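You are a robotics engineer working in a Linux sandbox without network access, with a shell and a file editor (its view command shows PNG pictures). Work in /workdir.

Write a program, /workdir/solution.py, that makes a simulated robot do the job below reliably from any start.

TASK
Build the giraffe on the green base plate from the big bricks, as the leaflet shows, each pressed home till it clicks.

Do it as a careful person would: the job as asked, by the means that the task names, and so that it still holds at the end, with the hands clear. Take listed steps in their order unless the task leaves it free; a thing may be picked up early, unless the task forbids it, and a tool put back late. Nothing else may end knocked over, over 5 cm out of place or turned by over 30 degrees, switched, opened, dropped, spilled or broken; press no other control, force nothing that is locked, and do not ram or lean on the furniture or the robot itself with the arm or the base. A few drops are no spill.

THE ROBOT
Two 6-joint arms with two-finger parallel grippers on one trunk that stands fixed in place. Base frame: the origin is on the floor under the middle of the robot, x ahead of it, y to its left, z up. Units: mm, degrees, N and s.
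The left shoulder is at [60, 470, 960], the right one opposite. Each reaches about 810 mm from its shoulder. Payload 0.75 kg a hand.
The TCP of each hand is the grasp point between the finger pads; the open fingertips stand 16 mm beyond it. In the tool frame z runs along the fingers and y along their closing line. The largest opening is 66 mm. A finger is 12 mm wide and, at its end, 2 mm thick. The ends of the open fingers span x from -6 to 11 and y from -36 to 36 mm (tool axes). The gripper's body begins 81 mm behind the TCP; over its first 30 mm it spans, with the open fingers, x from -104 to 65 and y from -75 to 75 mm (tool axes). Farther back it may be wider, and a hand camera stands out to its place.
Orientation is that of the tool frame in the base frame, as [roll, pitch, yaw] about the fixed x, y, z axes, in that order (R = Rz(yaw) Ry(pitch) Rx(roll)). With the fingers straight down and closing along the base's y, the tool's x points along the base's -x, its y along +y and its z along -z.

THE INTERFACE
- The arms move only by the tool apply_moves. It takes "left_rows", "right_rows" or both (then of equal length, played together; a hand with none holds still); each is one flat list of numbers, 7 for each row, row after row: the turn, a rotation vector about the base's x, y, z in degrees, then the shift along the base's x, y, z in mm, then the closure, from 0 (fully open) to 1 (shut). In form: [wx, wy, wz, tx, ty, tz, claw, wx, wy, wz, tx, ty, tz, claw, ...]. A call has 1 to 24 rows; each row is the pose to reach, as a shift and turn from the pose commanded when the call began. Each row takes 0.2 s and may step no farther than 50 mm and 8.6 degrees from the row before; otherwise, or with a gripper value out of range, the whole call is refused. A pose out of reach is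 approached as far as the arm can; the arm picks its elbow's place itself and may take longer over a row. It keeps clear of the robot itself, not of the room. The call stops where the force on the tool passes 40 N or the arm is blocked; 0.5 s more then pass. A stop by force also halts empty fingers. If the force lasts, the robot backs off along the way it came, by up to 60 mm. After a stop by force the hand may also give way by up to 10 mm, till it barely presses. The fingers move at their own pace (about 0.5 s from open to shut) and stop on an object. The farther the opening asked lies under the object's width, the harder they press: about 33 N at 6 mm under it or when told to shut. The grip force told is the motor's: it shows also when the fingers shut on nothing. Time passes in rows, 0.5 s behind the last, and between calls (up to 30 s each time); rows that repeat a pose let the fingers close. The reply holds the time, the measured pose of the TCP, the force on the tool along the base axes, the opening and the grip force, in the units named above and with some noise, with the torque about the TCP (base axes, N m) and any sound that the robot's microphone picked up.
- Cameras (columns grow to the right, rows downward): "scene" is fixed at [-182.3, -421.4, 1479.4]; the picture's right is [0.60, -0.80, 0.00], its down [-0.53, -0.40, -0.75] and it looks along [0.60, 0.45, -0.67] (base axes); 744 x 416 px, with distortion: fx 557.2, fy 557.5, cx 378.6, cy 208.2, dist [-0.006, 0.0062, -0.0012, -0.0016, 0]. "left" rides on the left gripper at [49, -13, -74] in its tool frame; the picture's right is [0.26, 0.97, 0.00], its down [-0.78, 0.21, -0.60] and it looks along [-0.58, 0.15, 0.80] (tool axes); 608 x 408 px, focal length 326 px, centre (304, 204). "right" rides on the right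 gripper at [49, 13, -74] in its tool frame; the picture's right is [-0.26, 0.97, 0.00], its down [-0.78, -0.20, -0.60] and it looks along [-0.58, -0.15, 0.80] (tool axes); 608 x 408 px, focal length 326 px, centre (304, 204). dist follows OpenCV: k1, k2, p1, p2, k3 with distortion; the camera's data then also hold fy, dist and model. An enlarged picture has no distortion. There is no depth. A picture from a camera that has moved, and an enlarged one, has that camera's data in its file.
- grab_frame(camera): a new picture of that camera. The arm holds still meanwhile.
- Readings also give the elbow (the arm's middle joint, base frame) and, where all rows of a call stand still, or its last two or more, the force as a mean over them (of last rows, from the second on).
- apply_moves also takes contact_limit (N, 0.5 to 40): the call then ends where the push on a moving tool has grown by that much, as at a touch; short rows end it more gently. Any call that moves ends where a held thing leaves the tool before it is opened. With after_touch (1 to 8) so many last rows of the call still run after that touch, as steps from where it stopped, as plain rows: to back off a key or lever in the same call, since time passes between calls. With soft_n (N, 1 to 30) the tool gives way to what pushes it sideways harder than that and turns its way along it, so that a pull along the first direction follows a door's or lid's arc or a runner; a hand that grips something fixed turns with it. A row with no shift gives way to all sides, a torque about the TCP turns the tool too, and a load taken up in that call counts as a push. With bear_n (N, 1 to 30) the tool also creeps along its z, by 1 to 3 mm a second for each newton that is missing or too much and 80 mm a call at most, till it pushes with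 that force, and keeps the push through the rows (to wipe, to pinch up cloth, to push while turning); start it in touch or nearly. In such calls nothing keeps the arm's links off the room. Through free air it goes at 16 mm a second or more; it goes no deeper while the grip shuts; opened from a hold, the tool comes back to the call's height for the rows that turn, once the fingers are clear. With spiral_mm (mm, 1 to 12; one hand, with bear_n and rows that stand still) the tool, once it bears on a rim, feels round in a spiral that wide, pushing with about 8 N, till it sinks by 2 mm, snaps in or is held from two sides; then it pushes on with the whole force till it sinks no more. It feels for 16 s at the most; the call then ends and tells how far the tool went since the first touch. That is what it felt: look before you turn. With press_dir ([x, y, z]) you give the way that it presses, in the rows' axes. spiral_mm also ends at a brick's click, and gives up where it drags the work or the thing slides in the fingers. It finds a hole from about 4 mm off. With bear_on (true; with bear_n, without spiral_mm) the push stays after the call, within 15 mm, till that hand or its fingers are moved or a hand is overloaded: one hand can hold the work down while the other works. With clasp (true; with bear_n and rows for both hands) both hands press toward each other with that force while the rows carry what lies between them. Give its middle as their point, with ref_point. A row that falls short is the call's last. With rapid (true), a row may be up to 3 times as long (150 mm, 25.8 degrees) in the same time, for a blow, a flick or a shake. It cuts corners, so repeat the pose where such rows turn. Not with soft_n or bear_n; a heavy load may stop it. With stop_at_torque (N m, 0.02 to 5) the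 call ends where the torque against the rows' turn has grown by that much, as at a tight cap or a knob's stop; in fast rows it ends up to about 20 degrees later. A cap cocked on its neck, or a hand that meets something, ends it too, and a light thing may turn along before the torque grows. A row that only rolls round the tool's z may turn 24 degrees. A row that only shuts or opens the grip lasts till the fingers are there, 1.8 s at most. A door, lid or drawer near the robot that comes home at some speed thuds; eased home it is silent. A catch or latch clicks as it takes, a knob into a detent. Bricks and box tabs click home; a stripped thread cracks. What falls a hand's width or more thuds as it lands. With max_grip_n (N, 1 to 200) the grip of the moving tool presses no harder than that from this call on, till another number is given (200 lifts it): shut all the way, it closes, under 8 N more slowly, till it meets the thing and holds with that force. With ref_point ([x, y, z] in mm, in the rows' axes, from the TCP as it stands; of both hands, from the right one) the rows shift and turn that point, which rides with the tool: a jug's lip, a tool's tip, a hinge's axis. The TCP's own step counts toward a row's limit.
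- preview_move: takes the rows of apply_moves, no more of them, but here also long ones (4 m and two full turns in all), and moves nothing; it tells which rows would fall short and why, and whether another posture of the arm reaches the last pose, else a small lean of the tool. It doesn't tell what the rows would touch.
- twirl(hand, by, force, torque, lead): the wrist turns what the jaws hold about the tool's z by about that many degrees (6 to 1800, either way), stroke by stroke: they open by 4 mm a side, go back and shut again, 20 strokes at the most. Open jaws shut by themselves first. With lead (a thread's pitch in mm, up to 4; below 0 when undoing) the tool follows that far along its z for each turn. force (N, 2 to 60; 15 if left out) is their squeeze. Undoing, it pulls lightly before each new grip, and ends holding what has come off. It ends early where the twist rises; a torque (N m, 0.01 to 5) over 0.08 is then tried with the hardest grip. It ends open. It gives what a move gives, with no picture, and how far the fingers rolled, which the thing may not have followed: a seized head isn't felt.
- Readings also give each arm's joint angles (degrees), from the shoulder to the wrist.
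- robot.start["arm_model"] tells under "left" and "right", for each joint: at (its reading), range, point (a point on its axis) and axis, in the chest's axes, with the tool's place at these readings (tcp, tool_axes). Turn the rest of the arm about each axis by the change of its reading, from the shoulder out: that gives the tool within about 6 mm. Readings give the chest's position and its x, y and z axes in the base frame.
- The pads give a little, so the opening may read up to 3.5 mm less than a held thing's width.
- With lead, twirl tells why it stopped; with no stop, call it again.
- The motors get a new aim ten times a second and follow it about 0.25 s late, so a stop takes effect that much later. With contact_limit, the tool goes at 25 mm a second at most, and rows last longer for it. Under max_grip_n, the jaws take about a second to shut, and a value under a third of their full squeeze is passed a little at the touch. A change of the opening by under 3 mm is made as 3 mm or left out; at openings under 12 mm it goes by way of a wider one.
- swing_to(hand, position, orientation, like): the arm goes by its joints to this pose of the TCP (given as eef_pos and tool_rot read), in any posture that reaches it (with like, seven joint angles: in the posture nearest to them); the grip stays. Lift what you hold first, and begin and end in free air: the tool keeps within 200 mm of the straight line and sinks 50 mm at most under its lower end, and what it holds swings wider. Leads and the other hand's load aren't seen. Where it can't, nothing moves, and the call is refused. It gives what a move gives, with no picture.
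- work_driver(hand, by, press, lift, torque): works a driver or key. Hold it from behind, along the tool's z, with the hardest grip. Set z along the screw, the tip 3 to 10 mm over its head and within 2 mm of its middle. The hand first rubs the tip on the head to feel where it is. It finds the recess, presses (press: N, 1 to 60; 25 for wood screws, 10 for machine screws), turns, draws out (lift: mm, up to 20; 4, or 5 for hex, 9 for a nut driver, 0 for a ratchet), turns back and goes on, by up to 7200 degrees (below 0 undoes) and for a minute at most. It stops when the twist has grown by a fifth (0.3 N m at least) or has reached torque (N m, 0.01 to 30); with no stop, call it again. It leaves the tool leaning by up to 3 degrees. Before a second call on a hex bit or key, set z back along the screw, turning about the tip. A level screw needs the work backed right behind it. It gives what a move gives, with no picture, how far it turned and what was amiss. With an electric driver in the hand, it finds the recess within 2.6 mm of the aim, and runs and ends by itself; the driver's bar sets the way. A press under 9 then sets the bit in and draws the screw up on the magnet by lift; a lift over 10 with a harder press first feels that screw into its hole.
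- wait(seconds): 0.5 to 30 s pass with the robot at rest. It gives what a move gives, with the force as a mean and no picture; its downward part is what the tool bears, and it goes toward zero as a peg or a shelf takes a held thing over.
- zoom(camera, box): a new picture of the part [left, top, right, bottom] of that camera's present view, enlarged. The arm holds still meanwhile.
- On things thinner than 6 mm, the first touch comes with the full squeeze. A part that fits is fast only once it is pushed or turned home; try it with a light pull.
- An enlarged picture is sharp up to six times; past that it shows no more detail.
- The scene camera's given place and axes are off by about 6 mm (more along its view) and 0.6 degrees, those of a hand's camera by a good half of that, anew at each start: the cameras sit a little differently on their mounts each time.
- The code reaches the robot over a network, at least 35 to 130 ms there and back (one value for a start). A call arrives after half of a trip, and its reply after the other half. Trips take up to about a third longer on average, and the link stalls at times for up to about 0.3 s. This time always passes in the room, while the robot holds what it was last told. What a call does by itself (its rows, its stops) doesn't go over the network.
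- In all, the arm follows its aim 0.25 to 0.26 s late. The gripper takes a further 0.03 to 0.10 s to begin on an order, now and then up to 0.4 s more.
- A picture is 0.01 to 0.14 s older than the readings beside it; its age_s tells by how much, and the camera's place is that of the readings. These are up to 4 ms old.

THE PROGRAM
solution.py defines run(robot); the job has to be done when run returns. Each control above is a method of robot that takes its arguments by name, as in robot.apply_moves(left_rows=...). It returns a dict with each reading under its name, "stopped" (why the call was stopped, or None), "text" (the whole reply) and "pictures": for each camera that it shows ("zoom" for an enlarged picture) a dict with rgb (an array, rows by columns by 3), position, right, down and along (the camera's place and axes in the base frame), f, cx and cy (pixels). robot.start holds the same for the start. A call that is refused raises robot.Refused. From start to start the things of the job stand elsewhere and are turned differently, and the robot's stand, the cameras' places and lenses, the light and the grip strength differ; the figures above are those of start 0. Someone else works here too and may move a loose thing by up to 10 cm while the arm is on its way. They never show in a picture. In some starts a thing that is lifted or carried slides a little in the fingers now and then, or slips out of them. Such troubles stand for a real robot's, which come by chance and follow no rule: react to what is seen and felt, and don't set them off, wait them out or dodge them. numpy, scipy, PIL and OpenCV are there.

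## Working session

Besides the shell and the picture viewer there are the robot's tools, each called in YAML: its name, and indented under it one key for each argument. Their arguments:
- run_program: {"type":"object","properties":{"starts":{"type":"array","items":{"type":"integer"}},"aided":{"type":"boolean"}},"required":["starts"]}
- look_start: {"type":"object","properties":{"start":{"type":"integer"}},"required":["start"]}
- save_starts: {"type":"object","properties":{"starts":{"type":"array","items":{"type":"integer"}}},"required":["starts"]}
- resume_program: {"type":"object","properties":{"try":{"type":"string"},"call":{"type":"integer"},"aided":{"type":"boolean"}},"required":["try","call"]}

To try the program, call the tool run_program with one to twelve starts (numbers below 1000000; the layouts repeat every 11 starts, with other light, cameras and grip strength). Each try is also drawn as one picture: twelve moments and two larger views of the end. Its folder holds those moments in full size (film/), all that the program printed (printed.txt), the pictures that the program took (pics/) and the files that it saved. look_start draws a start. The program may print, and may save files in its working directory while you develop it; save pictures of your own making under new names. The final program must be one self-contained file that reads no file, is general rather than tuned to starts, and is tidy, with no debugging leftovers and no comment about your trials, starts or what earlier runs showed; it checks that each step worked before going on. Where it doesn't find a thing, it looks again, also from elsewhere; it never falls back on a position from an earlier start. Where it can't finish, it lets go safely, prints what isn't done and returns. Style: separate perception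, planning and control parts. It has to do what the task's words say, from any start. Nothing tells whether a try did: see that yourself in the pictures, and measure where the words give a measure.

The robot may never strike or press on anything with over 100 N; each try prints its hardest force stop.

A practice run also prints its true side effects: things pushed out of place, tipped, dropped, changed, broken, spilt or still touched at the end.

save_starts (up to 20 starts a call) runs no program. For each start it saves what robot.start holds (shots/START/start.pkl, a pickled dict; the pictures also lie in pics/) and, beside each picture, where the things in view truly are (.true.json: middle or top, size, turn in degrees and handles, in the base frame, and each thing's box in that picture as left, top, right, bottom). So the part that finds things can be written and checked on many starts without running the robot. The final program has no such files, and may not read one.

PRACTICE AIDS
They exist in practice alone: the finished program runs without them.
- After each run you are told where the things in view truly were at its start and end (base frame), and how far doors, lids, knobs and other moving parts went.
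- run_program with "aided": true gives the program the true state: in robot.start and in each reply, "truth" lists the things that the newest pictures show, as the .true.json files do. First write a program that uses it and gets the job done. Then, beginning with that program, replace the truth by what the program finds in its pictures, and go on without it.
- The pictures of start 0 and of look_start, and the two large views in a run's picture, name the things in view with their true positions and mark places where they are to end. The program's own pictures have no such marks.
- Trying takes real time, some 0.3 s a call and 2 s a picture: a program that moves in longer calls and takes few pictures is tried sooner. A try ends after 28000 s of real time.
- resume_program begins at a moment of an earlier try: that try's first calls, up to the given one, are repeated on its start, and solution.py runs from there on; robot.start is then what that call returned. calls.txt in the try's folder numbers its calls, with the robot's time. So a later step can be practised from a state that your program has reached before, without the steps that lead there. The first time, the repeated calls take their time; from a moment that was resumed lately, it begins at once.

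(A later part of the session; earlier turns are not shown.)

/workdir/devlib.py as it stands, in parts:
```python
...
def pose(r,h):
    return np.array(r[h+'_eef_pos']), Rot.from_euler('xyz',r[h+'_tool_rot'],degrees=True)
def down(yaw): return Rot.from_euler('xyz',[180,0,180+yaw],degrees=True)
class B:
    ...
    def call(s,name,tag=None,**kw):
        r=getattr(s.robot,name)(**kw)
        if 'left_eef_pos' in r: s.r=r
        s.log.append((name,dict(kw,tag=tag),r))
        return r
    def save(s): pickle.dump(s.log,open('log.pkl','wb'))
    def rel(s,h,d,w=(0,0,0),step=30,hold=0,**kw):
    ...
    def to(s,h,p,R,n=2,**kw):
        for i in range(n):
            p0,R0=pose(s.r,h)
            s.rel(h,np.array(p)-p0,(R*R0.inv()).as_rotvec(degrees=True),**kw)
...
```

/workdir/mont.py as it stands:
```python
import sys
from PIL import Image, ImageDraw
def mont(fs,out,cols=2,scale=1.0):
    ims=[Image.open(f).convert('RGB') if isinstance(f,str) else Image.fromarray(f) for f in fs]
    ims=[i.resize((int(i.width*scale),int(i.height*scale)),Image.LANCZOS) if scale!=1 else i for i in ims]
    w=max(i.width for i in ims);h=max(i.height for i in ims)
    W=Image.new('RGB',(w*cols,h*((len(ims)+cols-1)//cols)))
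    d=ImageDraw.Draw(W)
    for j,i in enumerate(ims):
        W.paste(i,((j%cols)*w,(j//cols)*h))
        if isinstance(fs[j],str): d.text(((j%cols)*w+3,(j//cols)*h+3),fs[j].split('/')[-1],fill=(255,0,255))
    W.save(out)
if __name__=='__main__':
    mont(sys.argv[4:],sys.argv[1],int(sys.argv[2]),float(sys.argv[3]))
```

View /workdir/pics/a.png

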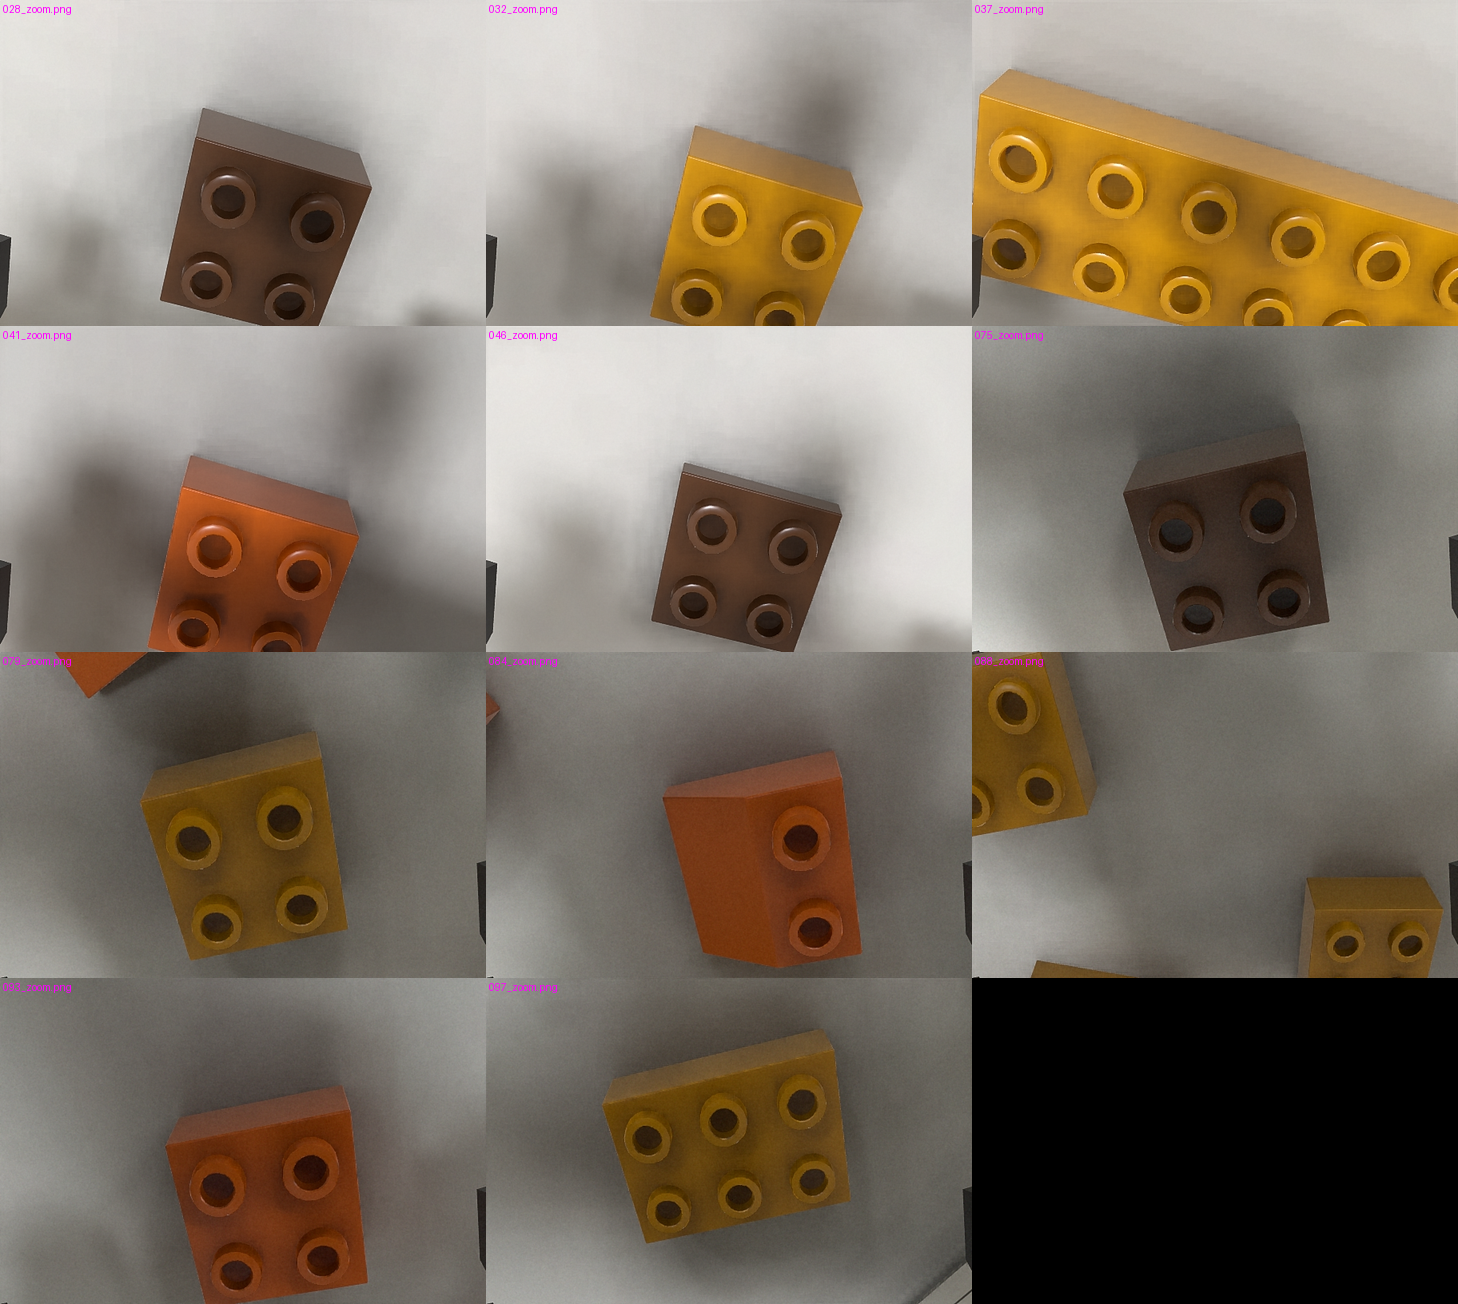

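```bash
mkdir -p /workdir/src; cd /workdir; cat > vis0.py <<'EOF'
import numpy as np, cv2
from scipy.spatial.transform import Rotation as Rot
PITCH=16.0
def se3(R=None,p=None):
    T=np.eye(4)
    if R is not None: T[:3,:3]=R
    if p is not None: T[:3,3]=p
    return T
def inv(T): return se3(T[:3,:3].T,-T[:3,:3].T@T[:3,3])
def rotv(w): return Rot.from_rotvec(w,degrees=True).as_matrix()
def logr(R): return Rot.from_matrix(R).as_rotvec(degrees=True)
def flat(x,y,z,yaw): return se3(rotv([0,0,yaw]),[x,y,z])
def app(T,P): return P@T[:3,:3].T+T[:3,3]
class Shape:
    def __init__(s,nx,ny,h,slope=False,gap=0.2,ro=4.7,ri=3.2,hs=4.2,toe=5.0,sx=0.0):
        a,b=(nx*PITCH-gap)/2,(ny*PITCH-gap)/2
        prof=[(-a,0),(a,0),(a,h),(sx,h),(-a,toe)] if slope else [(-a,0),(a,0),(a,h),(-a,h)]
        s.a,s.b,s.h,s.ro,s.hs=a,b,h,ro,hs
        s.studs=np.array([((i-(nx-1)/2)*PITCH,(j-(ny-1)/2)*PITCH) for i in range(1 if slope else 0,nx) for j in range(ny)])
        n=len(prof); pl=[]; ed=[]
        nm=[]
        for k in range(n):
            (x0,z0),(x1,z1)=prof[k],prof[(k+1)%n]
            v=np.array([z1-z0,0,-(x1-x0)]); v=v/np.linalg.norm(v); nm.append(v); pl.append([*v,v@[x0,0,z0]])
        pl+=[[0,1,0,b],[0,-1,0,b]]
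        s.planes=np.array(pl)
        s.corners=np.array([(x,y,z) for x,z in prof for y in(-b,b)])
        for k in range(n):
            (x0,z0),(x1,z1)=prof[k],prof[(k+1)%n]
            ed.append(((x0,-b,z0),(x0,b,z0)))
            for y in(-b,b): ed.append(((x0,y,z0),(x1,y,z1)))
        P=[];T=[];K=[]
        for p,q in ed:
            p,q=np.array(p),np.array(q); L=np.linalg.norm(q-p); m=max(2,int(L/1.5))
            for t in (np.arange(m)+.5)/m: P.append(p+t*(q-p)); T.append((q-p)/L); K.append(0)
        for c in s.studs:
            for k,(r,z,m) in enumerate(((ro,h+hs,16),(ri,h+hs,12),(ro,h,16))):
                for t in (np.arange(m)+.5)/m*2*np.pi:
                    P.append([c[0]+r*np.cos(t),c[1]+r*np.sin(t),z]); T.append([-np.sin(t),np.cos(t),0]); K.append(k+1)
        s.P,s.T,s.K=np.array(P),np.array(T),np.array(K)
    def hides(s,P,eye):
        D=eye-P; L=np.linalg.norm(D,axis=1); D=D/L[:,None]
        num=(s.planes[:,3]-0.03)[None]-P@s.planes[:,:3].T; den=D@s.planes[:,:3].T
        t=num/np.where(np.abs(den)<1e-9,1e-9,den)
        lo=np.where(den<0,t,0).max(1); hi=np.where(den>=0,t,1e9).min(1)
        hid=(np.maximum(lo,0)<np.minimum(hi,L))
        dz=np.where(np.abs(D[:,2])<1e-9,1e-9,D[:,2])
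        t0=(s.h-P[:,2])/dz; t1=(s.h+s.hs-0.05-P[:,2])/dz
        lo=np.maximum(np.minimum(t0,t1),0); hi=np.maximum(t0,t1)
        idx=np.nonzero((hi>lo)&~hid)[0]
        if len(idx):
            Q=s.studs[None]-P[idx,None,:2]; d=D[idx,None,:2]
            tc=np.clip((Q*d).sum(2)/((d*d).sum(2)+1e-12),lo[idx,None],hi[idx,None])
            hid[idx]=(((Q-tc[...,None]*d)**2).sum(2)<(s.ro-0.05)**2).any(1)
        return hid
class Pic:
    def __init__(s,p):
        s.rgb=p['rgb']; s.f,s.c=p['f'],np.array([p['cx'],p['cy']])-0.5
        U,_,V=np.linalg.svd(np.array([p['right'],p['down'],p['along']]).T)
        s.T=se3(U@V,p['position'])
        L=np.log(cv2.GaussianBlur(s.rgb.astype(np.float32),(0,0),0.8)+25)
        S=np.sqrt(cv2.GaussianBlur(s.rgb.astype(np.float32),(0,0),0.8)+10)
        s.feat=cv2.GaussianBlur(s.rgb.astype(np.float32),(0,0),0.8)
    def proj(s,X): return X[...,:2]/X[...,2:]*s.f+s.c
def measure(pic,shape,T,rng,kinds=(0,1,2,3),mask=None):
    eye=inv(T)[:3,3]
    ok=~shape.hides(shape.P,eye)&np.isin(shape.K,kinds)
    X=app(T,shape.P); uv=pic.proj(X); H,W=pic.rgb.shape[:2]
    ok&=(X[:,2]>10)&(uv[:,0]>rng+3)&(uv[:,0]<W-rng-4)&(uv[:,1]>rng+3)&(uv[:,1]<H-rng-4)
    idx=np.nonzero(ok)[0]
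    if mask is not None: idx=idx[~mask[uv[idx,1].astype(int),uv[idx,0].astype(int)]]
    if len(idx)<5: return None
    X=X[idx];uv=uv[idx]
    t=pic.proj(X+0.1*shape.T[idx]@T[:3,:3].T)-uv; t/=np.linalg.norm(t,axis=1)[:,None]+1e-9
    n=np.stack([-t[:,1],t[:,0]],1)
    o=np.arange(-rng-2,rng+3)
    prof=0
    for k in(-1.5,0,1.5):
        g=(uv[:,None]+o[None,:,None]*n[:,None]+k*t[:,None]).astype(np.float32)
        prof=prof+cv2.remap(pic.feat,g[...,0],g[...,1],cv2.INTER_LINEAR,borderMode=cv2.BORDER_REPLICATE)/3
    G=np.linalg.norm(prof[:,2:]-prof[:,:-2],axis=2)/2
    c=G[:,1:-1]; pk=(c>=G[:,:-2])&(c>G[:,2:])
    oo=o[2:-2]
    sc=np.where(pk,np.minimum(c,12)*np.exp(-0.5*(oo/(0.6*rng))**2),0)
    j=sc.argmax(1); r=np.arange(len(j))
    a,b,d=G[r,j],G[r,j+1],G[r,j+2]
    off=oo[j]+0.5*(a-d)/np.minimum(a-2*b+d,-1e-6)
    w=np.where(sc[r,j]>0,np.clip((b-1.0)/4,0,1),0)
    return idx,X,uv,n,np.where(w>0,off,0),w
def fit(pic,shape,T,ranges=(12,12,8,8,5,5,3,3,3),kinds=(0,1,2,3),mask=None,sig=(5,3)):
    for rng in ranges:
        m=measure(pic,shape,T,rng,kinds,mask)
        if m is None: return T,0,None
        idx,X,uv,n,off,w=m
        g=np.concatenate([n,-(n*X[:,:2]).sum(1,keepdims=True)/X[:,2:]],1)*pic.f/X[:,2:]
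        c=T[:3,3]
        J=np.concatenate([g,np.cross(X-c,g)*np.pi/180],1)
        d=np.zeros(6); pr=np.diag([1/sig[0]**2]*3+[1/sig[1]**2]*3)
        for it in range(6):
            e=off-J@d; s=max(0.6,rng/4)
            ww=w/(1+(e/s)**2)**2/s**2
            A=J.T@(J*ww[:,None])
            d=np.linalg.solve(A+pr*5,J.T@(ww*off))
        T=se3(rotv(d[3:])@T[:3,:3],c+d[:3])
    return T,float(np.mean((w>0.2)&(np.abs(e)<1.0))),(idx,e,w,A)
def draw(pic,shape,T,img=None,col=(255,0,255)):
    img=pic.rgb.copy() if img is None else img
    ok=~shape.hides(shape.P,inv(T)[:3,3]); X=app(T,shape.P[ok]); X=X[X[:,2]>5]
    for u,v in pic.proj(X):
        if 0<=u<img.shape[1]-1 and 0<=v<img.shape[0]-1: img[int(round(v)),int(round(u))]=col
    return img
def outline_fit(pic,shape,Tw,mask,unknown,span=30,yawspan=10):
    from scipy.optimize import minimize
    sc=4
    M=cv2.resize(mask.astype(np.float32),None,fx=1/sc,fy=1/sc,interpolation=cv2.INTER_AREA)
    U=1-cv2.resize(unknown.astype(np.float32),None,fx=1/sc,fy=1/sc,interpolation=cv2.INTER_AREA)
    T0=inv(pic.T)@Tw
    def TT(x): return T0@se3(rotv(x[3:]),x[:3])
    def cost(x):
        uv=(pic.proj(app(TT(x),shape.corners))+.5)/sc-.5
        im=np.zeros(M.shape,np.uint8)
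        cv2.fillConvexPoly(im,cv2.convexHull((uv*16).astype(np.int32)),255,cv2.LINE_AA,4)
        return (np.abs(im/255-M)*U).sum()/M.sum()+1e-4*(x[2]**2/4+x[3]**2+x[4]**2)
    x=np.zeros(6)
    for st in (10,3):
        r=minimize(cost,x,method='Nelder-Mead',options=dict(initial_simplex=np.vstack([x,x+np.diag([st,st,st/2,st/4,st/4,st/3])]),maxfev=500,xatol=.05,fatol=1e-4)); x=r.x
    return TT(x),r.fun
def classes(rgb):
    f=cv2.GaussianBlur(rgb.astype(np.float32),(0,0),1.0)+4
    s=(f.max(2)-f.min(2))/f.max(2); v=f.mean(2)
    tb=(s<0.25)&(v>np.percentile(v,50))
    wb=np.median(f[tb],0); f=f/wb
    r,g,b=f[...,0],f[...,1],f[...,2]
    green=(g>1.2*r)&(g>1.1*b)
    warm=(r>1.25*b)&(r>1.1*g)
    dark=(f.max(2)<0.45)&~green&~warm
    return green,warm,dark
EOF
cat > t1.py <<'EOF'
import pickle,sys,time
from vis0 import *
from mont import mont
L=pickle.load(open(sys.argv[1]+'/log.pkl','rb'))
tr=L[0][2]['truth']
plate=Shape(8,6,6.4)
ims=[];last=L[0][2]; out=[]
for n,k,r in L:
    if 'left_eef_pos' in r: last=r
    if k.get('tag')=='plate':
        h=k['camera']; pic=Pic(r['pictures'][h]); t=tr[0]
        Tw=flat(*t['centre'][:2],730,t['yaw'])
        green,warm,dark=classes(pic.rgb)
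        t0=time.time()
        T,c=outline_fit(pic,plate,Tw,green,dark|warm)
        T,q,inf=fit(pic,plate,T,mask=cv2.dilate((dark|warm).astype(np.uint8),np.ones((5,5)))>0,ranges=(6,6,4,4,3,3,2,2,2))
        Tc=Tw@inv(T)
        Tt=se3(Rot.from_euler('xyz',last[h+'_tool_rot'],degrees=True).as_matrix(),last[h+'_eef_pos'])
        Ttrue=Tc@inv(pic.T)@Tt
        er=logr(Ttrue[:3,:3]@Tt[:3,:3].T)
        print(h,np.array(last[h+'_joint angles'])[[0,1,3,4,5,6]],'%.2f %.2f'%(c,q),'dp',(Ttrue[:3,3]-Tt[:3,3]).round(1),'dR base',er.round(1),'dR tool',(Tt[:3,:3].T@er).round(1),'%.1f'%(time.time()-t0))
        ims.append(draw(pic,plate,T))
mont(ims[:4]+ims[10:12],'pics/a.png',2)
EOF
python3 t1.py runs/005_start2;python3 t1.py runs/005_start9
```

```text
left [48.  38.2 81.5  0.2 61.2 48.1] 0.05 0.79 dp [ 1.6 -3.7  1.6] dR base [-1.7 -2.4 -2.1] dR tool [ 1.7 -2.4  2.1] 0.2
left [49.8 31.6 81.4  0.  67.9 49.5] 0.10 0.72 dp [ 1.7 -4.4  2.7] dR base [-1.5 -2.3 -1.9] dR tool [ 1.5 -2.3  1.9] 0.1
left [49.  39.4 77.2 -1.8 63.1 88.9] 0.01 0.78 dp [-0.6 -1.8  1.9] dR base [-1.5 -2.4 -2.1] dR tool [ 2.7 -0.9  2. ] 0.1
left [50.7 36.3 73.1 -0.2 71.6 91.6] 0.02 0.73 dp [-1.1 -2.7  2.1] dR base [-1.2 -2.5 -1.8] dR tool [ 2.5 -1.2  1.8] 0.1
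left [ 49.1  40.   74.2  -1.7  64.2 128.9] 0.01 0.77 dp [-4.1 -1.8  2.2] dR base [-1.  -2.2 -1.9] dR tool [2.4 0.7 1.9] 0.1
left [ 49.9  40.2  65.2   0.   75.2 130.5] 0.01 0.76 dp [-3.4 -2.4  1.7] dR base [-0.8 -2.3 -1.7] dR tool [2.4 0.4 1.7] 0.1
left [47.1 40.1 77.   1.3 65.   6.8] 0.03 0.79 dp [ 2.5 -6.7  1.5] dR base [-1.9 -1.9 -2. ] dR tool [ 0.1 -2.6  2.1] 0.1
left [47.  28.7 85.1  0.1 67.   6.8] 0.10 0.70 dp [ 2.6 -7.8  2.6] dR base [-1.3 -2.  -1.8] dR tool [-0.3 -2.4  1.8] 0.1
left [ 46.   37.6  81.4   1.1  61.  -34.6] 0.08 0.50 dp [  3.3 -14.2   4.8] dR base [ 1.1 -0.1 -2. ] dR tool [-0.3  1.1  2. ] 0.1
left [ 44.2  30.   83.5   0.6  66.6 -36.3] 0.24 0.69 dp [ 0.7 -9.6  1.7] dR base [-1.4 -2.  -1.8] dR tool [-1.8 -1.7  1.8] 0.1
right [57.5 70.2 15.7 -0.3 95.2 57.3] 0.11 0.90 dp [ 3.1 16.5 21.6] dR base [ 5.8 -1.9 -5.8] dR tool [-5.8 -1.8  5.8] 0.1
right [57.5 70.2 14.8 -0.3 95.3 57.3] 0.06 0.90 dp [-2.6  7.3  1.1] dR base [ 2.8  0.1 -5.7] dR tool [-2.8  0.1  5.7] 0.1
right [57.6 70.7 13.5 -0.3 95.5 56.9] 0.04 0.90 dp [ -5.    3.5 -10.6] dR base [ 0.6  1.2 -5.8] dR tool [-0.6  1.2  5.8] 0.1
right [57.6 71.  13.  -0.3 96.  55.5] 0.06 0.89 dp [-0.9  9.9  1.6] dR base [ 2.8  0.1 -5.6] dR tool [-2.7 -0.   5.7] 0.1
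right [57.7 71.2 12.7 -0.3 96.  53.1] 0.06 0.89 dp [-0.9 10.4  1.6] dR base [ 2.8  0.1 -5.6] dR tool [-2.8 -0.1  5.6] 0.1
right [57.7 71.  12.7 -0.3 96.  49.5] 0.07 0.90 dp [-0.8 10.4  1.4] dR base [ 2.8  0.1 -5.6] dR tool [-2.8 -0.3  5.6] 0.1
right [57.8 71.4 11.9 -0.3 96.2 49.7] 0.07 0.91 dp [-0.8 10.2  1.7] dR base [ 2.9  0.1 -5.5] dR tool [-2.8 -0.3  5.6] 0.1
right [57.8 71.3 12.  -0.3 96.1 50.7] 0.07 0.88 dp [-0.8 10.4  1.6] dR base [ 2.8  0.1 -5.6] dR tool [-2.8 -0.3  5.6] 0.1
right [57.9 71.2 12.4 -0.3 95.8 52.6] 0.07 0.89 dp [-0.7 10.1  1.6] dR base [ 2.9  0.1 -5.5] dR tool [-2.8 -0.2  5.6] 0.1
right [58.  71.2 12.3 -0.3 95.8 54.1] 0.07 0.88 dp [-0.9 10.3  1.8] dR base [ 2.8  0.1 -5.6] dR tool [-2.8 -0.2  5.6] 0.1
left [49.  59.7 40.3  0.1 80.5 48.8] 0.07 0.53 dp [ 0.3 -0.3 -1. ] dR base [-2.2 -1.5  0.6] dR tool [ 2.2 -1.5 -0.6] 0.1
left [50.5 53.4 41.6  0.1 85.8 50.5] 0.09 0.88 dp [-0.4 -4.5 -2.5] dR base [ 0.3 -2.3  0.9] dR tool [-0.3 -2.3 -0.9] 0.1
left [50.4 61.  34.3 -1.6 84.4 89.9] 0.01 0.56 dp [-1.7 -6.5 -0.3] dR base [ 1.8 -2.8  0.5] dR tool [ 0.4 -3.3 -0.5] 0.1
left [51.5 64.8 17.  -0.4 97.7 91.9] 0.03 0.87 dp [-0.4 -4.5 -1.9] dR base [ 0.1 -2.2  1.2] dR tool [ 1.3 -1.7 -1.2] 0.1
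left [ 49.3  68.2  22.4  -0.4  90.1 129. ] 0.01 0.92 dp [-0.3 -4.4 -2.6] dR base [ 0.4 -1.8  1. ] dR tool [ 1.7 -0.7 -1. ] 0.1
left [ 49.3  70.4  16.7  -0.5  93.  129.3] 0.01 0.92 dp [ 0.3 -4.4 -2.7] dR base [ 0.4 -1.8  1.2] dR tool [ 1.7 -0.7 -1.2] 0.1
left [48.1 63.1 35.   1.4 85.4  8.3] 0.04 0.86 dp [-0.1 -3.9 -3.6] dR base [-0.1 -2.1  0.7] dR tool [-1.3 -1.7 -0.7] 0.1
left [48.1 48.4 48.2  0.1 83.3  8.1] 0.16 0.83 dp [-0.5 -4.  -2.4] dR base [-0.  -2.4  0.8] dR tool [-1.5 -1.8 -0.7] 0.1
left [ 47.5  56.7  43.5   1.5  79.8 -32.7] 0.05 0.87 dp [-0.3 -4.  -3. ] dR base [-0.2 -1.9  0.6] dR tool [-1.9 -0.6 -0.6] 0.1
left [ 45.8  50.3  46.9   0.5  83.3 -34.5] 0.16 0.85 dp [-0.5 -3.7 -3. ] dR base [-0.1 -2.3  0.8] dR tool [-2.2 -0.5 -0.8] 0.1
right [51.2 68.  17.7 -0.3 92.3 50.9] 0.15 0.92 dp [-1.  -8.3 -9. ] dR base [-4.2  0.   0.3] dR tool [ 4.2  0.  -0.4] 0.1
right [51.7 68.1 16.8 -0.3 92.9 51.5] 0.16 0.59 dp [ 2.9 -5.5  3.3] dR base [-2.5 -1.   0.5] dR tool [ 2.5 -1.  -0.6] 0.1
right [51.7 68.  17.  -0.3 92.9 48.2] 0.16 0.91 dp [ 1.6 -5.  -0.7] dR base [-2.8 -1.1  0.3] dR tool [ 2.9 -0.9 -0.4] 0.1
right [52.1 69.2 13.1 -0.4 98.1 22.9] 0.10 0.90 dp [ 1.  -3.7 -0.1] dR base [-2.8 -1.4  0.2] dR tool [ 3.1  0.2 -0.2] 0.1
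right [52.1 69.2 13.7 -0.1 97.3 14.2] 0.10 0.89 dp [ 1.4 -3.1 -0.3] dR base [-2.8 -1.4  0.2] dR tool [ 3.   0.6 -0.2] 0.1
right [51.6 68.  17.1 -0.1 95.9  2.9] 0.07 0.90 dp [ 1.4 -2.2 -0.3] dR base [-2.6 -1.3  0.3] dR tool [ 2.7  1.1 -0.3] 0.1
right [51.6 70.7 11.7 -0.2 98.   9.9] 0.12 0.59 dp [ 5.6  1.3 14.6] dR base [-1.6 -1.7  0.3] dR tool [ 2.4 -0.2 -0.3] 0.1
right [51.6 71.1 11.7 -0.3 97.9 13.8] 0.12 0.91 dp [ 1.4 -3.3 -0. ] dR base [-2.7 -1.2  0.3] dR tool [ 2.9  0.7 -0.3] 0.1
right [51.6 71.4 11.5 -0.4 97.4 21.6] 0.11 0.60 dp [ 3.2 -3.7  4.6] dR base [-2.8 -0.4  0.5] dR tool [ 2.6  1.1 -0.5] 0.1
right [51.6 71.2 11.9 -0.4 97.2 25.8] 0.11 0.62 dp [ 5.1 -2.2  5. ] dR base [-3.6  0.8  0.5] dR tool [ 3.   2.3 -0.5] 0.1
```

View /workdir/pics/a.png

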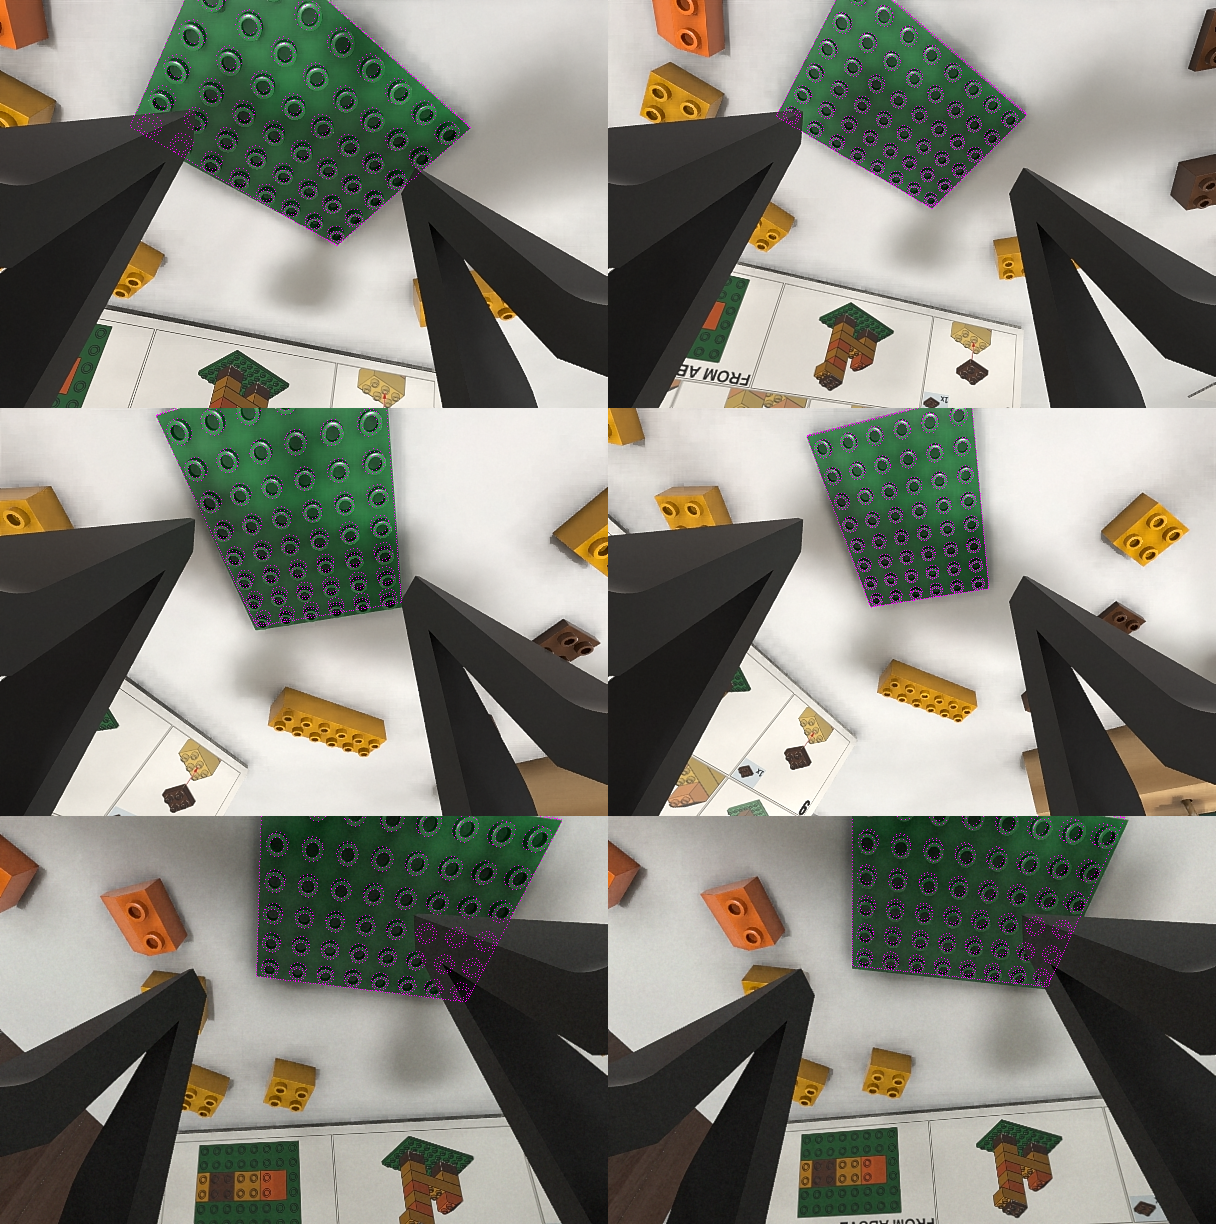

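```bash
cd /workdir; cat > t2.py <<'EOF'
import pickle,sys,time
from vis0 import *
from mont import mont
data=[]
def mk(name,d):
    k=dict(gap=d['gap'],ro=d['ro'],ri=d['ri'],hs=d['hs'])
    if 'base' in name: return Shape(8,6,d['hb'],**k)
    if 'building' in name: return Shape(2,2,d['hp'],**k)
    if 'sloped' in name: return Shape(2,2,d['h'],True,toe=d['toe'],sx=d['sx'],**k)
    return Shape(6 if 'six' in name else 3 if 'three' in name else 2,2,d['h'],**k)
d=dict(gap=.2,ro=4.7,ri=3.1,hs=4.2,hb=6.4,hp=6.4,h=19.2,toe=5,sx=0)
for run in ['runs/005_start2','runs/005_start9']:
    L=pickle.load(open(run+'/log.pkl','rb')); tr=L[0][2]['truth']
    for n,k,r in L:
        if 'left_eef_pos' in r: last=r
        if n=='zoom' or k.get('tag')=='plate':
            h=k['camera']; pic=Pic(list(r['pictures'].values())[0])
            nm=k['tag'] if n=='zoom' else 'green base plate'
            t=min([t for t in tr if t['name']==nm],key=lambda t:np.linalg.norm(np.array(t['centre'])-last[h+'_eef_pos']))
            if n=='zoom' and np.linalg.norm((np.array(t['centre'])-last[h+'_eef_pos'])[:2])>15: continue
            green,warm,dark=classes(pic.rgb)
            sh=mk(nm,d); best=None
            for dy in ((0,90,180,270) if 'sloped' in nm else (0,)):
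                Tw=flat(*t['centre'][:2],730,t['yaw']+dy)
                T,c=outline_fit(pic,sh,Tw,*((warm,dark&False) if n=='zoom' else (green,dark|warm)))
                mask=None if n=='zoom' else cv2.dilate((dark|warm).astype(np.uint8),np.ones((5,5)))>0
                T,q,inf=fit(pic,sh,T,mask=mask,ranges=(12,12,8,8,6,6,4,4,3,3,2,2,2)[0 if n=='zoom' else 4:])
                if best is None or q>best[0]: best=(q,T,dy)
            print(nm,h,round(best[0],2),best[2])
            if best[0]>(0.45 if n=='zoom' else 0.8): data.append([nm,pic,best[1],mask])
keys=list(d)
for it in range(8):
    A=np.eye(len(keys))*5; b=np.zeros(len(keys)); qs=[]
    for D in data:
        nm,pic,T,mask=D; sh=mk(nm,d)
        T,q,_=fit(pic,sh,T,mask=mask,ranges=(4,3,3)); D[2]=T; qs.append(q)
        idx,X,uv,n,off,w=measure(pic,sh,T,8 if it<3 else 3,mask=mask)
        g=np.concatenate([n,-(n*X[:,:2]).sum(1,keepdims=True)/X[:,2:]],1)*pic.f/X[:,2:]
        J=np.concatenate([g,np.cross(X-T[:3,3],g)],1)
        Jd=[]
        for k in keys:
            s2=mk(nm,{**d,k:d[k]+1e-4}); Jd.append((((s2.P-sh.P)[idx]/1e-4@T[:3,:3].T)*g).sum(1) if len(s2.P)==len(sh.P) else np.zeros(len(idx)))
        Jd=np.array(Jd).T; sw=np.sqrt(w/(1+(off/(4 if it<3 else 1.5))**2))[:,None]
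        J=J*sw;Jd=Jd*sw;y=off*sw[:,0]
        Pj=np.linalg.pinv(J); Jd-=J@(Pj@Jd); y=y-J@(Pj@y)
        A+=Jd.T@Jd; b+=Jd.T@y
    st=np.linalg.solve(A,b)
    for k,s in zip(keys,st): d[k]+=s
    print({k:round(float(v),2) for k,v in d.items()},np.mean(qs).round(3))
z=[D for D in data if 'base' not in D[0]]
print([D[0] for D in z])
mont([draw(D[1],mk(D[0],d),D[2],col=(0,255,255)) for D in z if 'slop' in D[0] or 'build' in D[0]][:4],'pics/a.png',2,1.2)
EOF
python3 t2.py | grep -v "^green"
```

```text
yellow two-by-two brick left 0.79 0
yellow two-by-six brick left 0.65 0
orange two-by-two brick left 0.83 0
brown two-by-two building plate left 0.38 0
brown two-by-two brick right 0.32 0
orange two-by-two sloped brick right 0.76 180
orange two-by-two brick right 0.77 0
brown two-by-two brick left 0.44 0
yellow two-by-two brick left 0.88 0
yellow two-by-six brick left 0.7 0
orange two-by-two brick left 0.83 0
brown two-by-two building plate left 0.32 0
brown two-by-two brick right 0.45 0
yellow two-by-two brick right 0.82 0
orange two-by-two sloped brick right 0.75 180
orange two-by-two brick right 0.8 0
yellow two-by-three brick right 0.79 0
{'gap': 0.59, 'ro': 4.4, 'ri': 2.88, 'hs': 4.24, 'hb': 4.78, 'hp': 6.4, 'h': 19.01, 'toe': 6.14, 'sx': -0.04} 0.865
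{'gap': 0.61, 'ro': 4.26, 'ri': 2.88, 'hs': 4.14, 'hb': 4.43, 'hp': 6.4, 'h': 18.87, 'toe': 6.28, 'sx': -0.09} 0.817
{'gap': 0.58, 'ro': 4.17, 'ri': 2.88, 'hs': 4.1, 'hb': 4.19, 'hp': 6.4, 'h': 18.75, 'toe': 6.29, 'sx': -0.14} 0.755
{'gap': 0.42, 'ro': 4.31, 'ri': 2.87, 'hs': 4.25, 'hb': 3.5, 'hp': 6.4, 'h': 19.01, 'toe': 6.49, 'sx': -0.17} 0.719
{'gap': 0.4, 'ro': 4.45, 'ri': 2.87, 'hs': 4.35, 'hb': 3.58, 'hp': 6.4, 'h': 19.12, 'toe': 6.55, 'sx': -0.16} 0.778
{'gap': 0.45, 'ro': 4.54, 'ri': 2.87, 'hs': 4.38, 'hb': 3.78, 'hp': 6.4, 'h': 19.25, 'toe': 6.6, 'sx': -0.12} 0.839
{'gap': 0.48, 'ro': 4.57, 'ri': 2.87, 'hs': 4.39, 'hb': 3.9, 'hp': 6.4, 'h': 19.26, 'toe': 6.63, 'sx': -0.1} 0.892
{'gap': 0.51, 'ro': 4.59, 'ri': 2.87, 'hs': 4.4, 'hb': 3.97, 'hp': 6.4, 'h': 19.23, 'toe': 6.73, 'sx': -0.09} 0.906
['yellow two-by-two brick', 'yellow two-by-six brick', 'orange two-by-two brick', 'orange two-by-two sloped brick', 'orange two-by-two brick', 'yellow two-by-two brick', 'yellow two-by-six brick', 'orange two-by-two brick', 'yellow two-by-two brick', 'orange two-by-two sloped brick', 'orange two-by-two brick', 'yellow two-by-three brick']
```

View /workdir/pics/a.png

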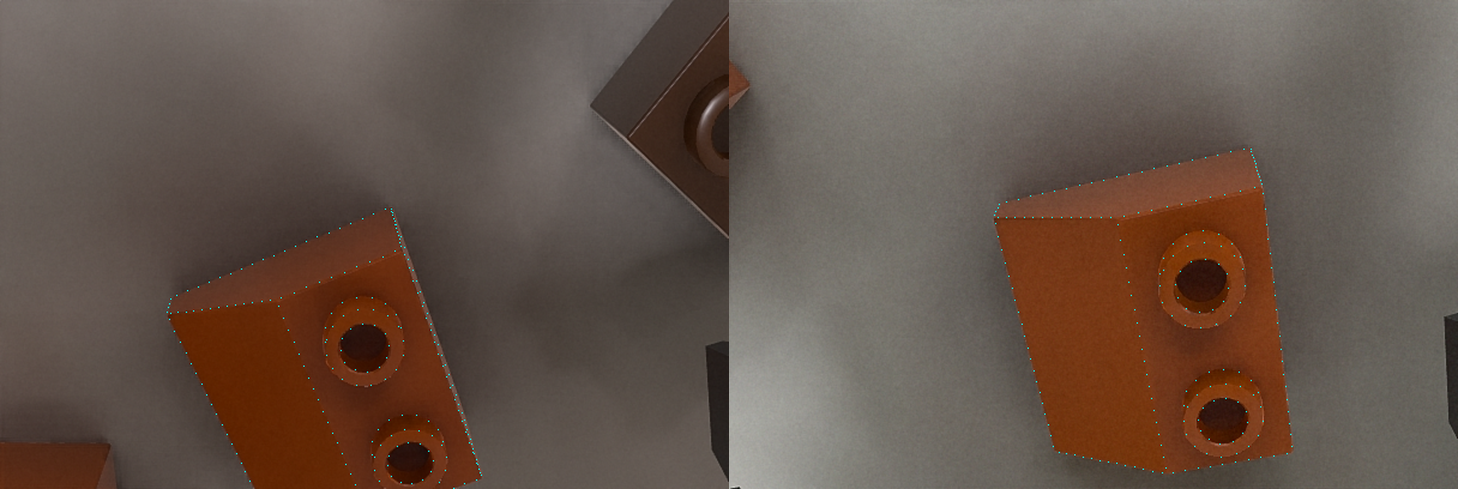

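```bash
cd /workdir; cat > solution.py <<'EOF'
import sys; sys.path.insert(0,'/workdir')
from devlib import *
def run(robot):
    b=B(robot,False); h='left'
    b.to('right',[300,-350,1020],down(0),n=1)
    b.to(h,[350,100,820],down(0),n=2)
    c=np.zeros(3)
    p0,R0=pose(b.r,h)
    def show(tag):
        p,R=pose(b.r,h); print(tag,'cmd',c.round(1),'err',(p-p0-c).round(1),(R*R0.inv()).as_rotvec(degrees=True).round(1),'F',b.r[h+'_ft_force'],b.r[h+'_torque'],b.r[h+'_joint angles'])
    for i in range(4):
        b.call('wait',seconds=2); show('wait')
    for ax in (np.array([.62,-.78,0]),np.array([.78,.62,0]),np.array([0,0,-1.])):
        for sg,n in ((1,12),(-1,20),(1,8)):
            for i in range(n):
                b.rel(h,ax*sg*1.5); c+=ax*sg*1.5; show('ramp')
    rng=np.random.default_rng(0)
    for A,N in ((10,12),(6,12),(10,22)):
      for k in range(8):
        d=rng.uniform(-15,15,3)-c
        rows=[]
        for i in range(N):
            a=A*(1-i/N); ph=i*np.pi/2
            o=a*np.array([np.cos(ph),np.sin(ph),np.cos(ph+1)])
            rows+=[0,0,0,*(d+o),0]
        rows+=[0,0,0,*d,0]
        b.call('apply_moves',left_rows=[float(x) for x in rows]); c+=d; show(f'dither{A},{N}')
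    b.save()
EOF
```

```text
(no output)
```

run_program:
  starts: [1]
  aided: true

```text
start 1: the program ran to its end; ended at 199 s after 151 calls; force stops 0; side effects: none; picture: runs/006_start1/film.png
truly, at the start (base frame, mm): green base plate middle [294.0, 68.0, 735.0], turned 32.0 degrees; brown two-by-two brick middle [479.0, 140.0, 742.0], turned -58.0 degrees; brown two-by-two brick middle [344.0, -156.0, 742.0], turned -91.0 degrees; yellow two-by-two brick middle [463.0, -109.0, 742.0], turned 77.0 degrees; yellow two-by-two brick middle [402.0, 213.0, 742.0], turned -99.0 degrees; yellow two-by-six brick middle [461.0, 239.0, 742.0], turned 84.0 degrees; orange two-by-two sloped brick middle [440.0, 8.0, 742.0], turned -69.0 degrees; orange two-by-two brick middle [413.0, 138.0, 742.0], turned -101.0 degrees; yellow two-by-two brick middle [494.0, -204.0, 742.0], turned 111.0 degrees; orange two-by-two brick middle [525.0, -120.0, 742.0], turned 76.0 degrees; yellow two-by-three brick middle [525.0, -38.0, 742.0], turned 108.0 degrees; brown two-by-two building plate middle [398.0, 277.0, 735.0], turned 55.0 degrees; electric cross screwdriver middle [368.0, 389.0, 889.0], turned 0.0 degrees; way bar (green end pushed in: it drives in; red: o middle [368.0, 384.0, 838.0], slid to 5.0 (shut -5.0, open 5.0); cross screwdriver middle [451.0, 390.0, 831.0], turned 0.0 degrees; electric cross screwdriver shaft middle [368.0, 390.0, 785.0], turned to -0.0 degrees (shut 0.0, open 360.0)
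truly, at the end (base frame, mm): green base plate middle [294.0, 68.0, 735.0], turned 32.0 degrees; brown two-by-two brick middle [479.0, 140.0, 742.0], turned -58.0 degrees; brown two-by-two brick middle [344.0, -156.0, 742.0], turned -91.0 degrees; yellow two-by-two brick middle [463.0, -109.0, 742.0], turned 77.0 degrees; yellow two-by-two brick middle [402.0, 213.0, 742.0], turned -99.0 degrees; yellow two-by-six brick middle [461.0, 239.0, 742.0], turned 84.0 degrees; orange two-by-two sloped brick middle [440.0, 8.0, 742.0], turned -69.0 degrees; orange two-by-two brick middle [413.0, 138.0, 742.0], turned -101.0 degrees; yellow two-by-two brick middle [494.0, -204.0, 742.0], turned 111.0 degrees; orange two-by-two brick middle [525.0, -120.0, 742.0], turned 76.0 degrees; yellow two-by-three brick middle [525.0, -38.0, 742.0], turned 108.0 degrees; brown two-by-two building plate middle [398.0, 277.0, 735.0], turned 55.0 degrees; way bar (green end pushed in: it drives in; red: o middle [368.0, 384.0, 838.0], slid to 5.0 (shut -5.0, open 5.0); electric cross screwdriver shaft middle [368.0, 390.0, 785.0], turned to -0.0 degrees (shut 0.0, open 360.0); electric cross screwdriver middle [368.0, 389.0, 889.0], turned 0.0 degrees; tool block middle [410.0, 390.0, 765.0], turned 0.0 degrees
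truly, parts that move: way bar (green end pushed in: it drives in; red: o slides from -5 (shut) to 5 (open) mm: 5 at the start, 5 to 5 on the way, 5 at the end; electric cross screwdriver shaft turns from 0 (shut) to 360 (open) degrees: -0 at the start, -0 to -0 on the way, -0 at the end
 -0.02] [53.1, 32.3, 0.0, 91.3, -0.1, 57.1, 53.1]
dither6,12 cmd [ 3.5 -3.5 14.9] err [-0.3 -2.8  0.3] [-0.3 -0.3 -0. ] F [-0.8, 1.6, 0.0] [-0.03, -0.03, -0.02] [52.2, 32.9, 0.0, 86.4, -0.1, 60.3, 52.2]
dither6,12 cmd [14.4  5.6  4.5] err [ 0.5 -4.3  1.3] [-0.3 -0.3 -0.2] F [-0.7, 0.4, 0.7] [-0.01, -0.04, -0.01] [50.6, 34.0, 0.0, 86.4, -0.1, 59.1, 50.4]
dither6,12 cmd [  5.7  -3.3 -10.9] err [-1.3 -2.4 -0.2] [-0.1 -0.1 -0.1] F [-1.6, 2.5, 0.8] [-0.02, -0.01, 0.0] [52.1, 35.7, 0.0, 87.1, -0.1, 57.0, 52.0]
dither6,12 cmd [ 6.6  0.8 -5.7] err [-2.4 -1.9 -7.2] [ 0.4  0.3 -0. ] F [0.6, -2.2, -1.0] [-0.03, 0.0, -0.01] [51.7, 35.6, 0.0, 87.6, -0.1, 57.3, 51.7]
dither6,12 cmd [-0.4 11.7 13. ] err [-0.9 -3.6 -4.3] [ 0.2  0.2 -0.1] F [1.7, -2.4, -1.5] [0.01, -0.02, -0.01] [51.6, 31.6, 0.0, 90.2, -0.1, 58.5, 51.5]
dither6,12 cmd [-4.3  2.1 -5.3] err [-0.7 -2.4  1.1] [-0.2 -0.2 -0.1] F [-1.2, 1.3, 1.0] [0.03, 0.08, 0.0] [52.6, 33.3, 0.0, 90.0, -0.1, 56.4, 52.5]
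dither6,12 cmd [ 2.8 -4.9 -3.3] err [-1.  -2.7 -0.6] [-0.2 -0.2 -0.1] F [0.9, -0.3, 0.9] [-0.01, 0.03, 0.01] [52.4, 34.9, 0.0, 86.9, -0.1, 57.9, 52.3]
dither6,12 cmd [11.7 -8.2  3.7] err [-1.6 -3.1  0.9] [-0.1 -0.1 -0.1] F [-3.1, 2.8, 0.5] [-0.02, -0.07, 0.0] [51.9, 35.5, 0.0, 84.1, -0.1, 60.2, 51.8]
dither10,22 cmd [-12.5  10.    8.6] err [-2.3 -1.1 -5.3] [ 0.5  0.4 -0. ] F [1.4, -1.7, -1.6] [-0.01, -0.02, -0.03] [52.9, 30.9, 0.0, 92.7, -0.1, 57.0, 52.8]
dither10,22 cmd [ -7.8  11.3 -13.2] err [-1.  -3.6  1.9] [-0.3 -0.3 -0.1] F [-1.3, 3.2, 1.8] [-0.02, -0.02, 0.02] [52.4, 32.6, 0.0, 92.9, -0.1, 54.0, 52.3]
dither10,22 cmd [ -4.9 -10.5  -1.5] err [-2.  -1.1 -3.2] [0.2 0.1 0. ] F [-0.7, 1.8, 0.1] [0.07, 0.05, 0.0] [53.6, 35.0, 0.0, 86.9, -0.1, 58.3, 53.6]
dither10,22 cmd [  8.9  -8.1 -13.4] err [-1.1 -1.3 -0.7] [-0.  -0.1 -0.1] F [-1.1, 2.7, 0.9] [0.01, 0.03, -0.03] [52.0, 36.9, 0.0, 85.5, -0.1, 57.5, 52.0]
dither10,22 cmd [ -2.9  -9.  -12.3] err [-2.7 -1.3 -7.1] [ 0.6  0.4 -0. ] F [0.9, -1.7, -0.8] [0.04, 0.05, 0.04] [53.4, 36.7, 0.0, 87.1, -0.1, 56.9, 53.3]
dither10,22 cmd [ 2.4 -6.   5.2] err [-3.  -1.3 -7.3] [ 0.7  0.5 -0.1] F [-0.1, -0.3, -0.6] [0.02, -0.01, 0.02] [52.7, 35.0, 0.0, 86.3, -0.1, 59.4, 52.5]
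dither10,22 cmd [-9.  13.3 -4. ] err [-1.5 -2.1 -5. ] [ 0.4  0.3 -0.1] F [2.4, -2.4, -1.6] [0.04, 0.0, 0.01] [52.3, 32.3, 0.0, 93.0, -0.1, 55.2, 52.2]
dither10,22 cmd [-11.8   3.9  12.8] err [-1.8 -2.4 -4. ] [ 0.4  0.2 -0. ] F [1.5, -1.3, -1.8] [0.0, -0.01, 0.03] [53.3, 31.3, 0.0, 90.7, -0.1, 58.4, 53.3]
```

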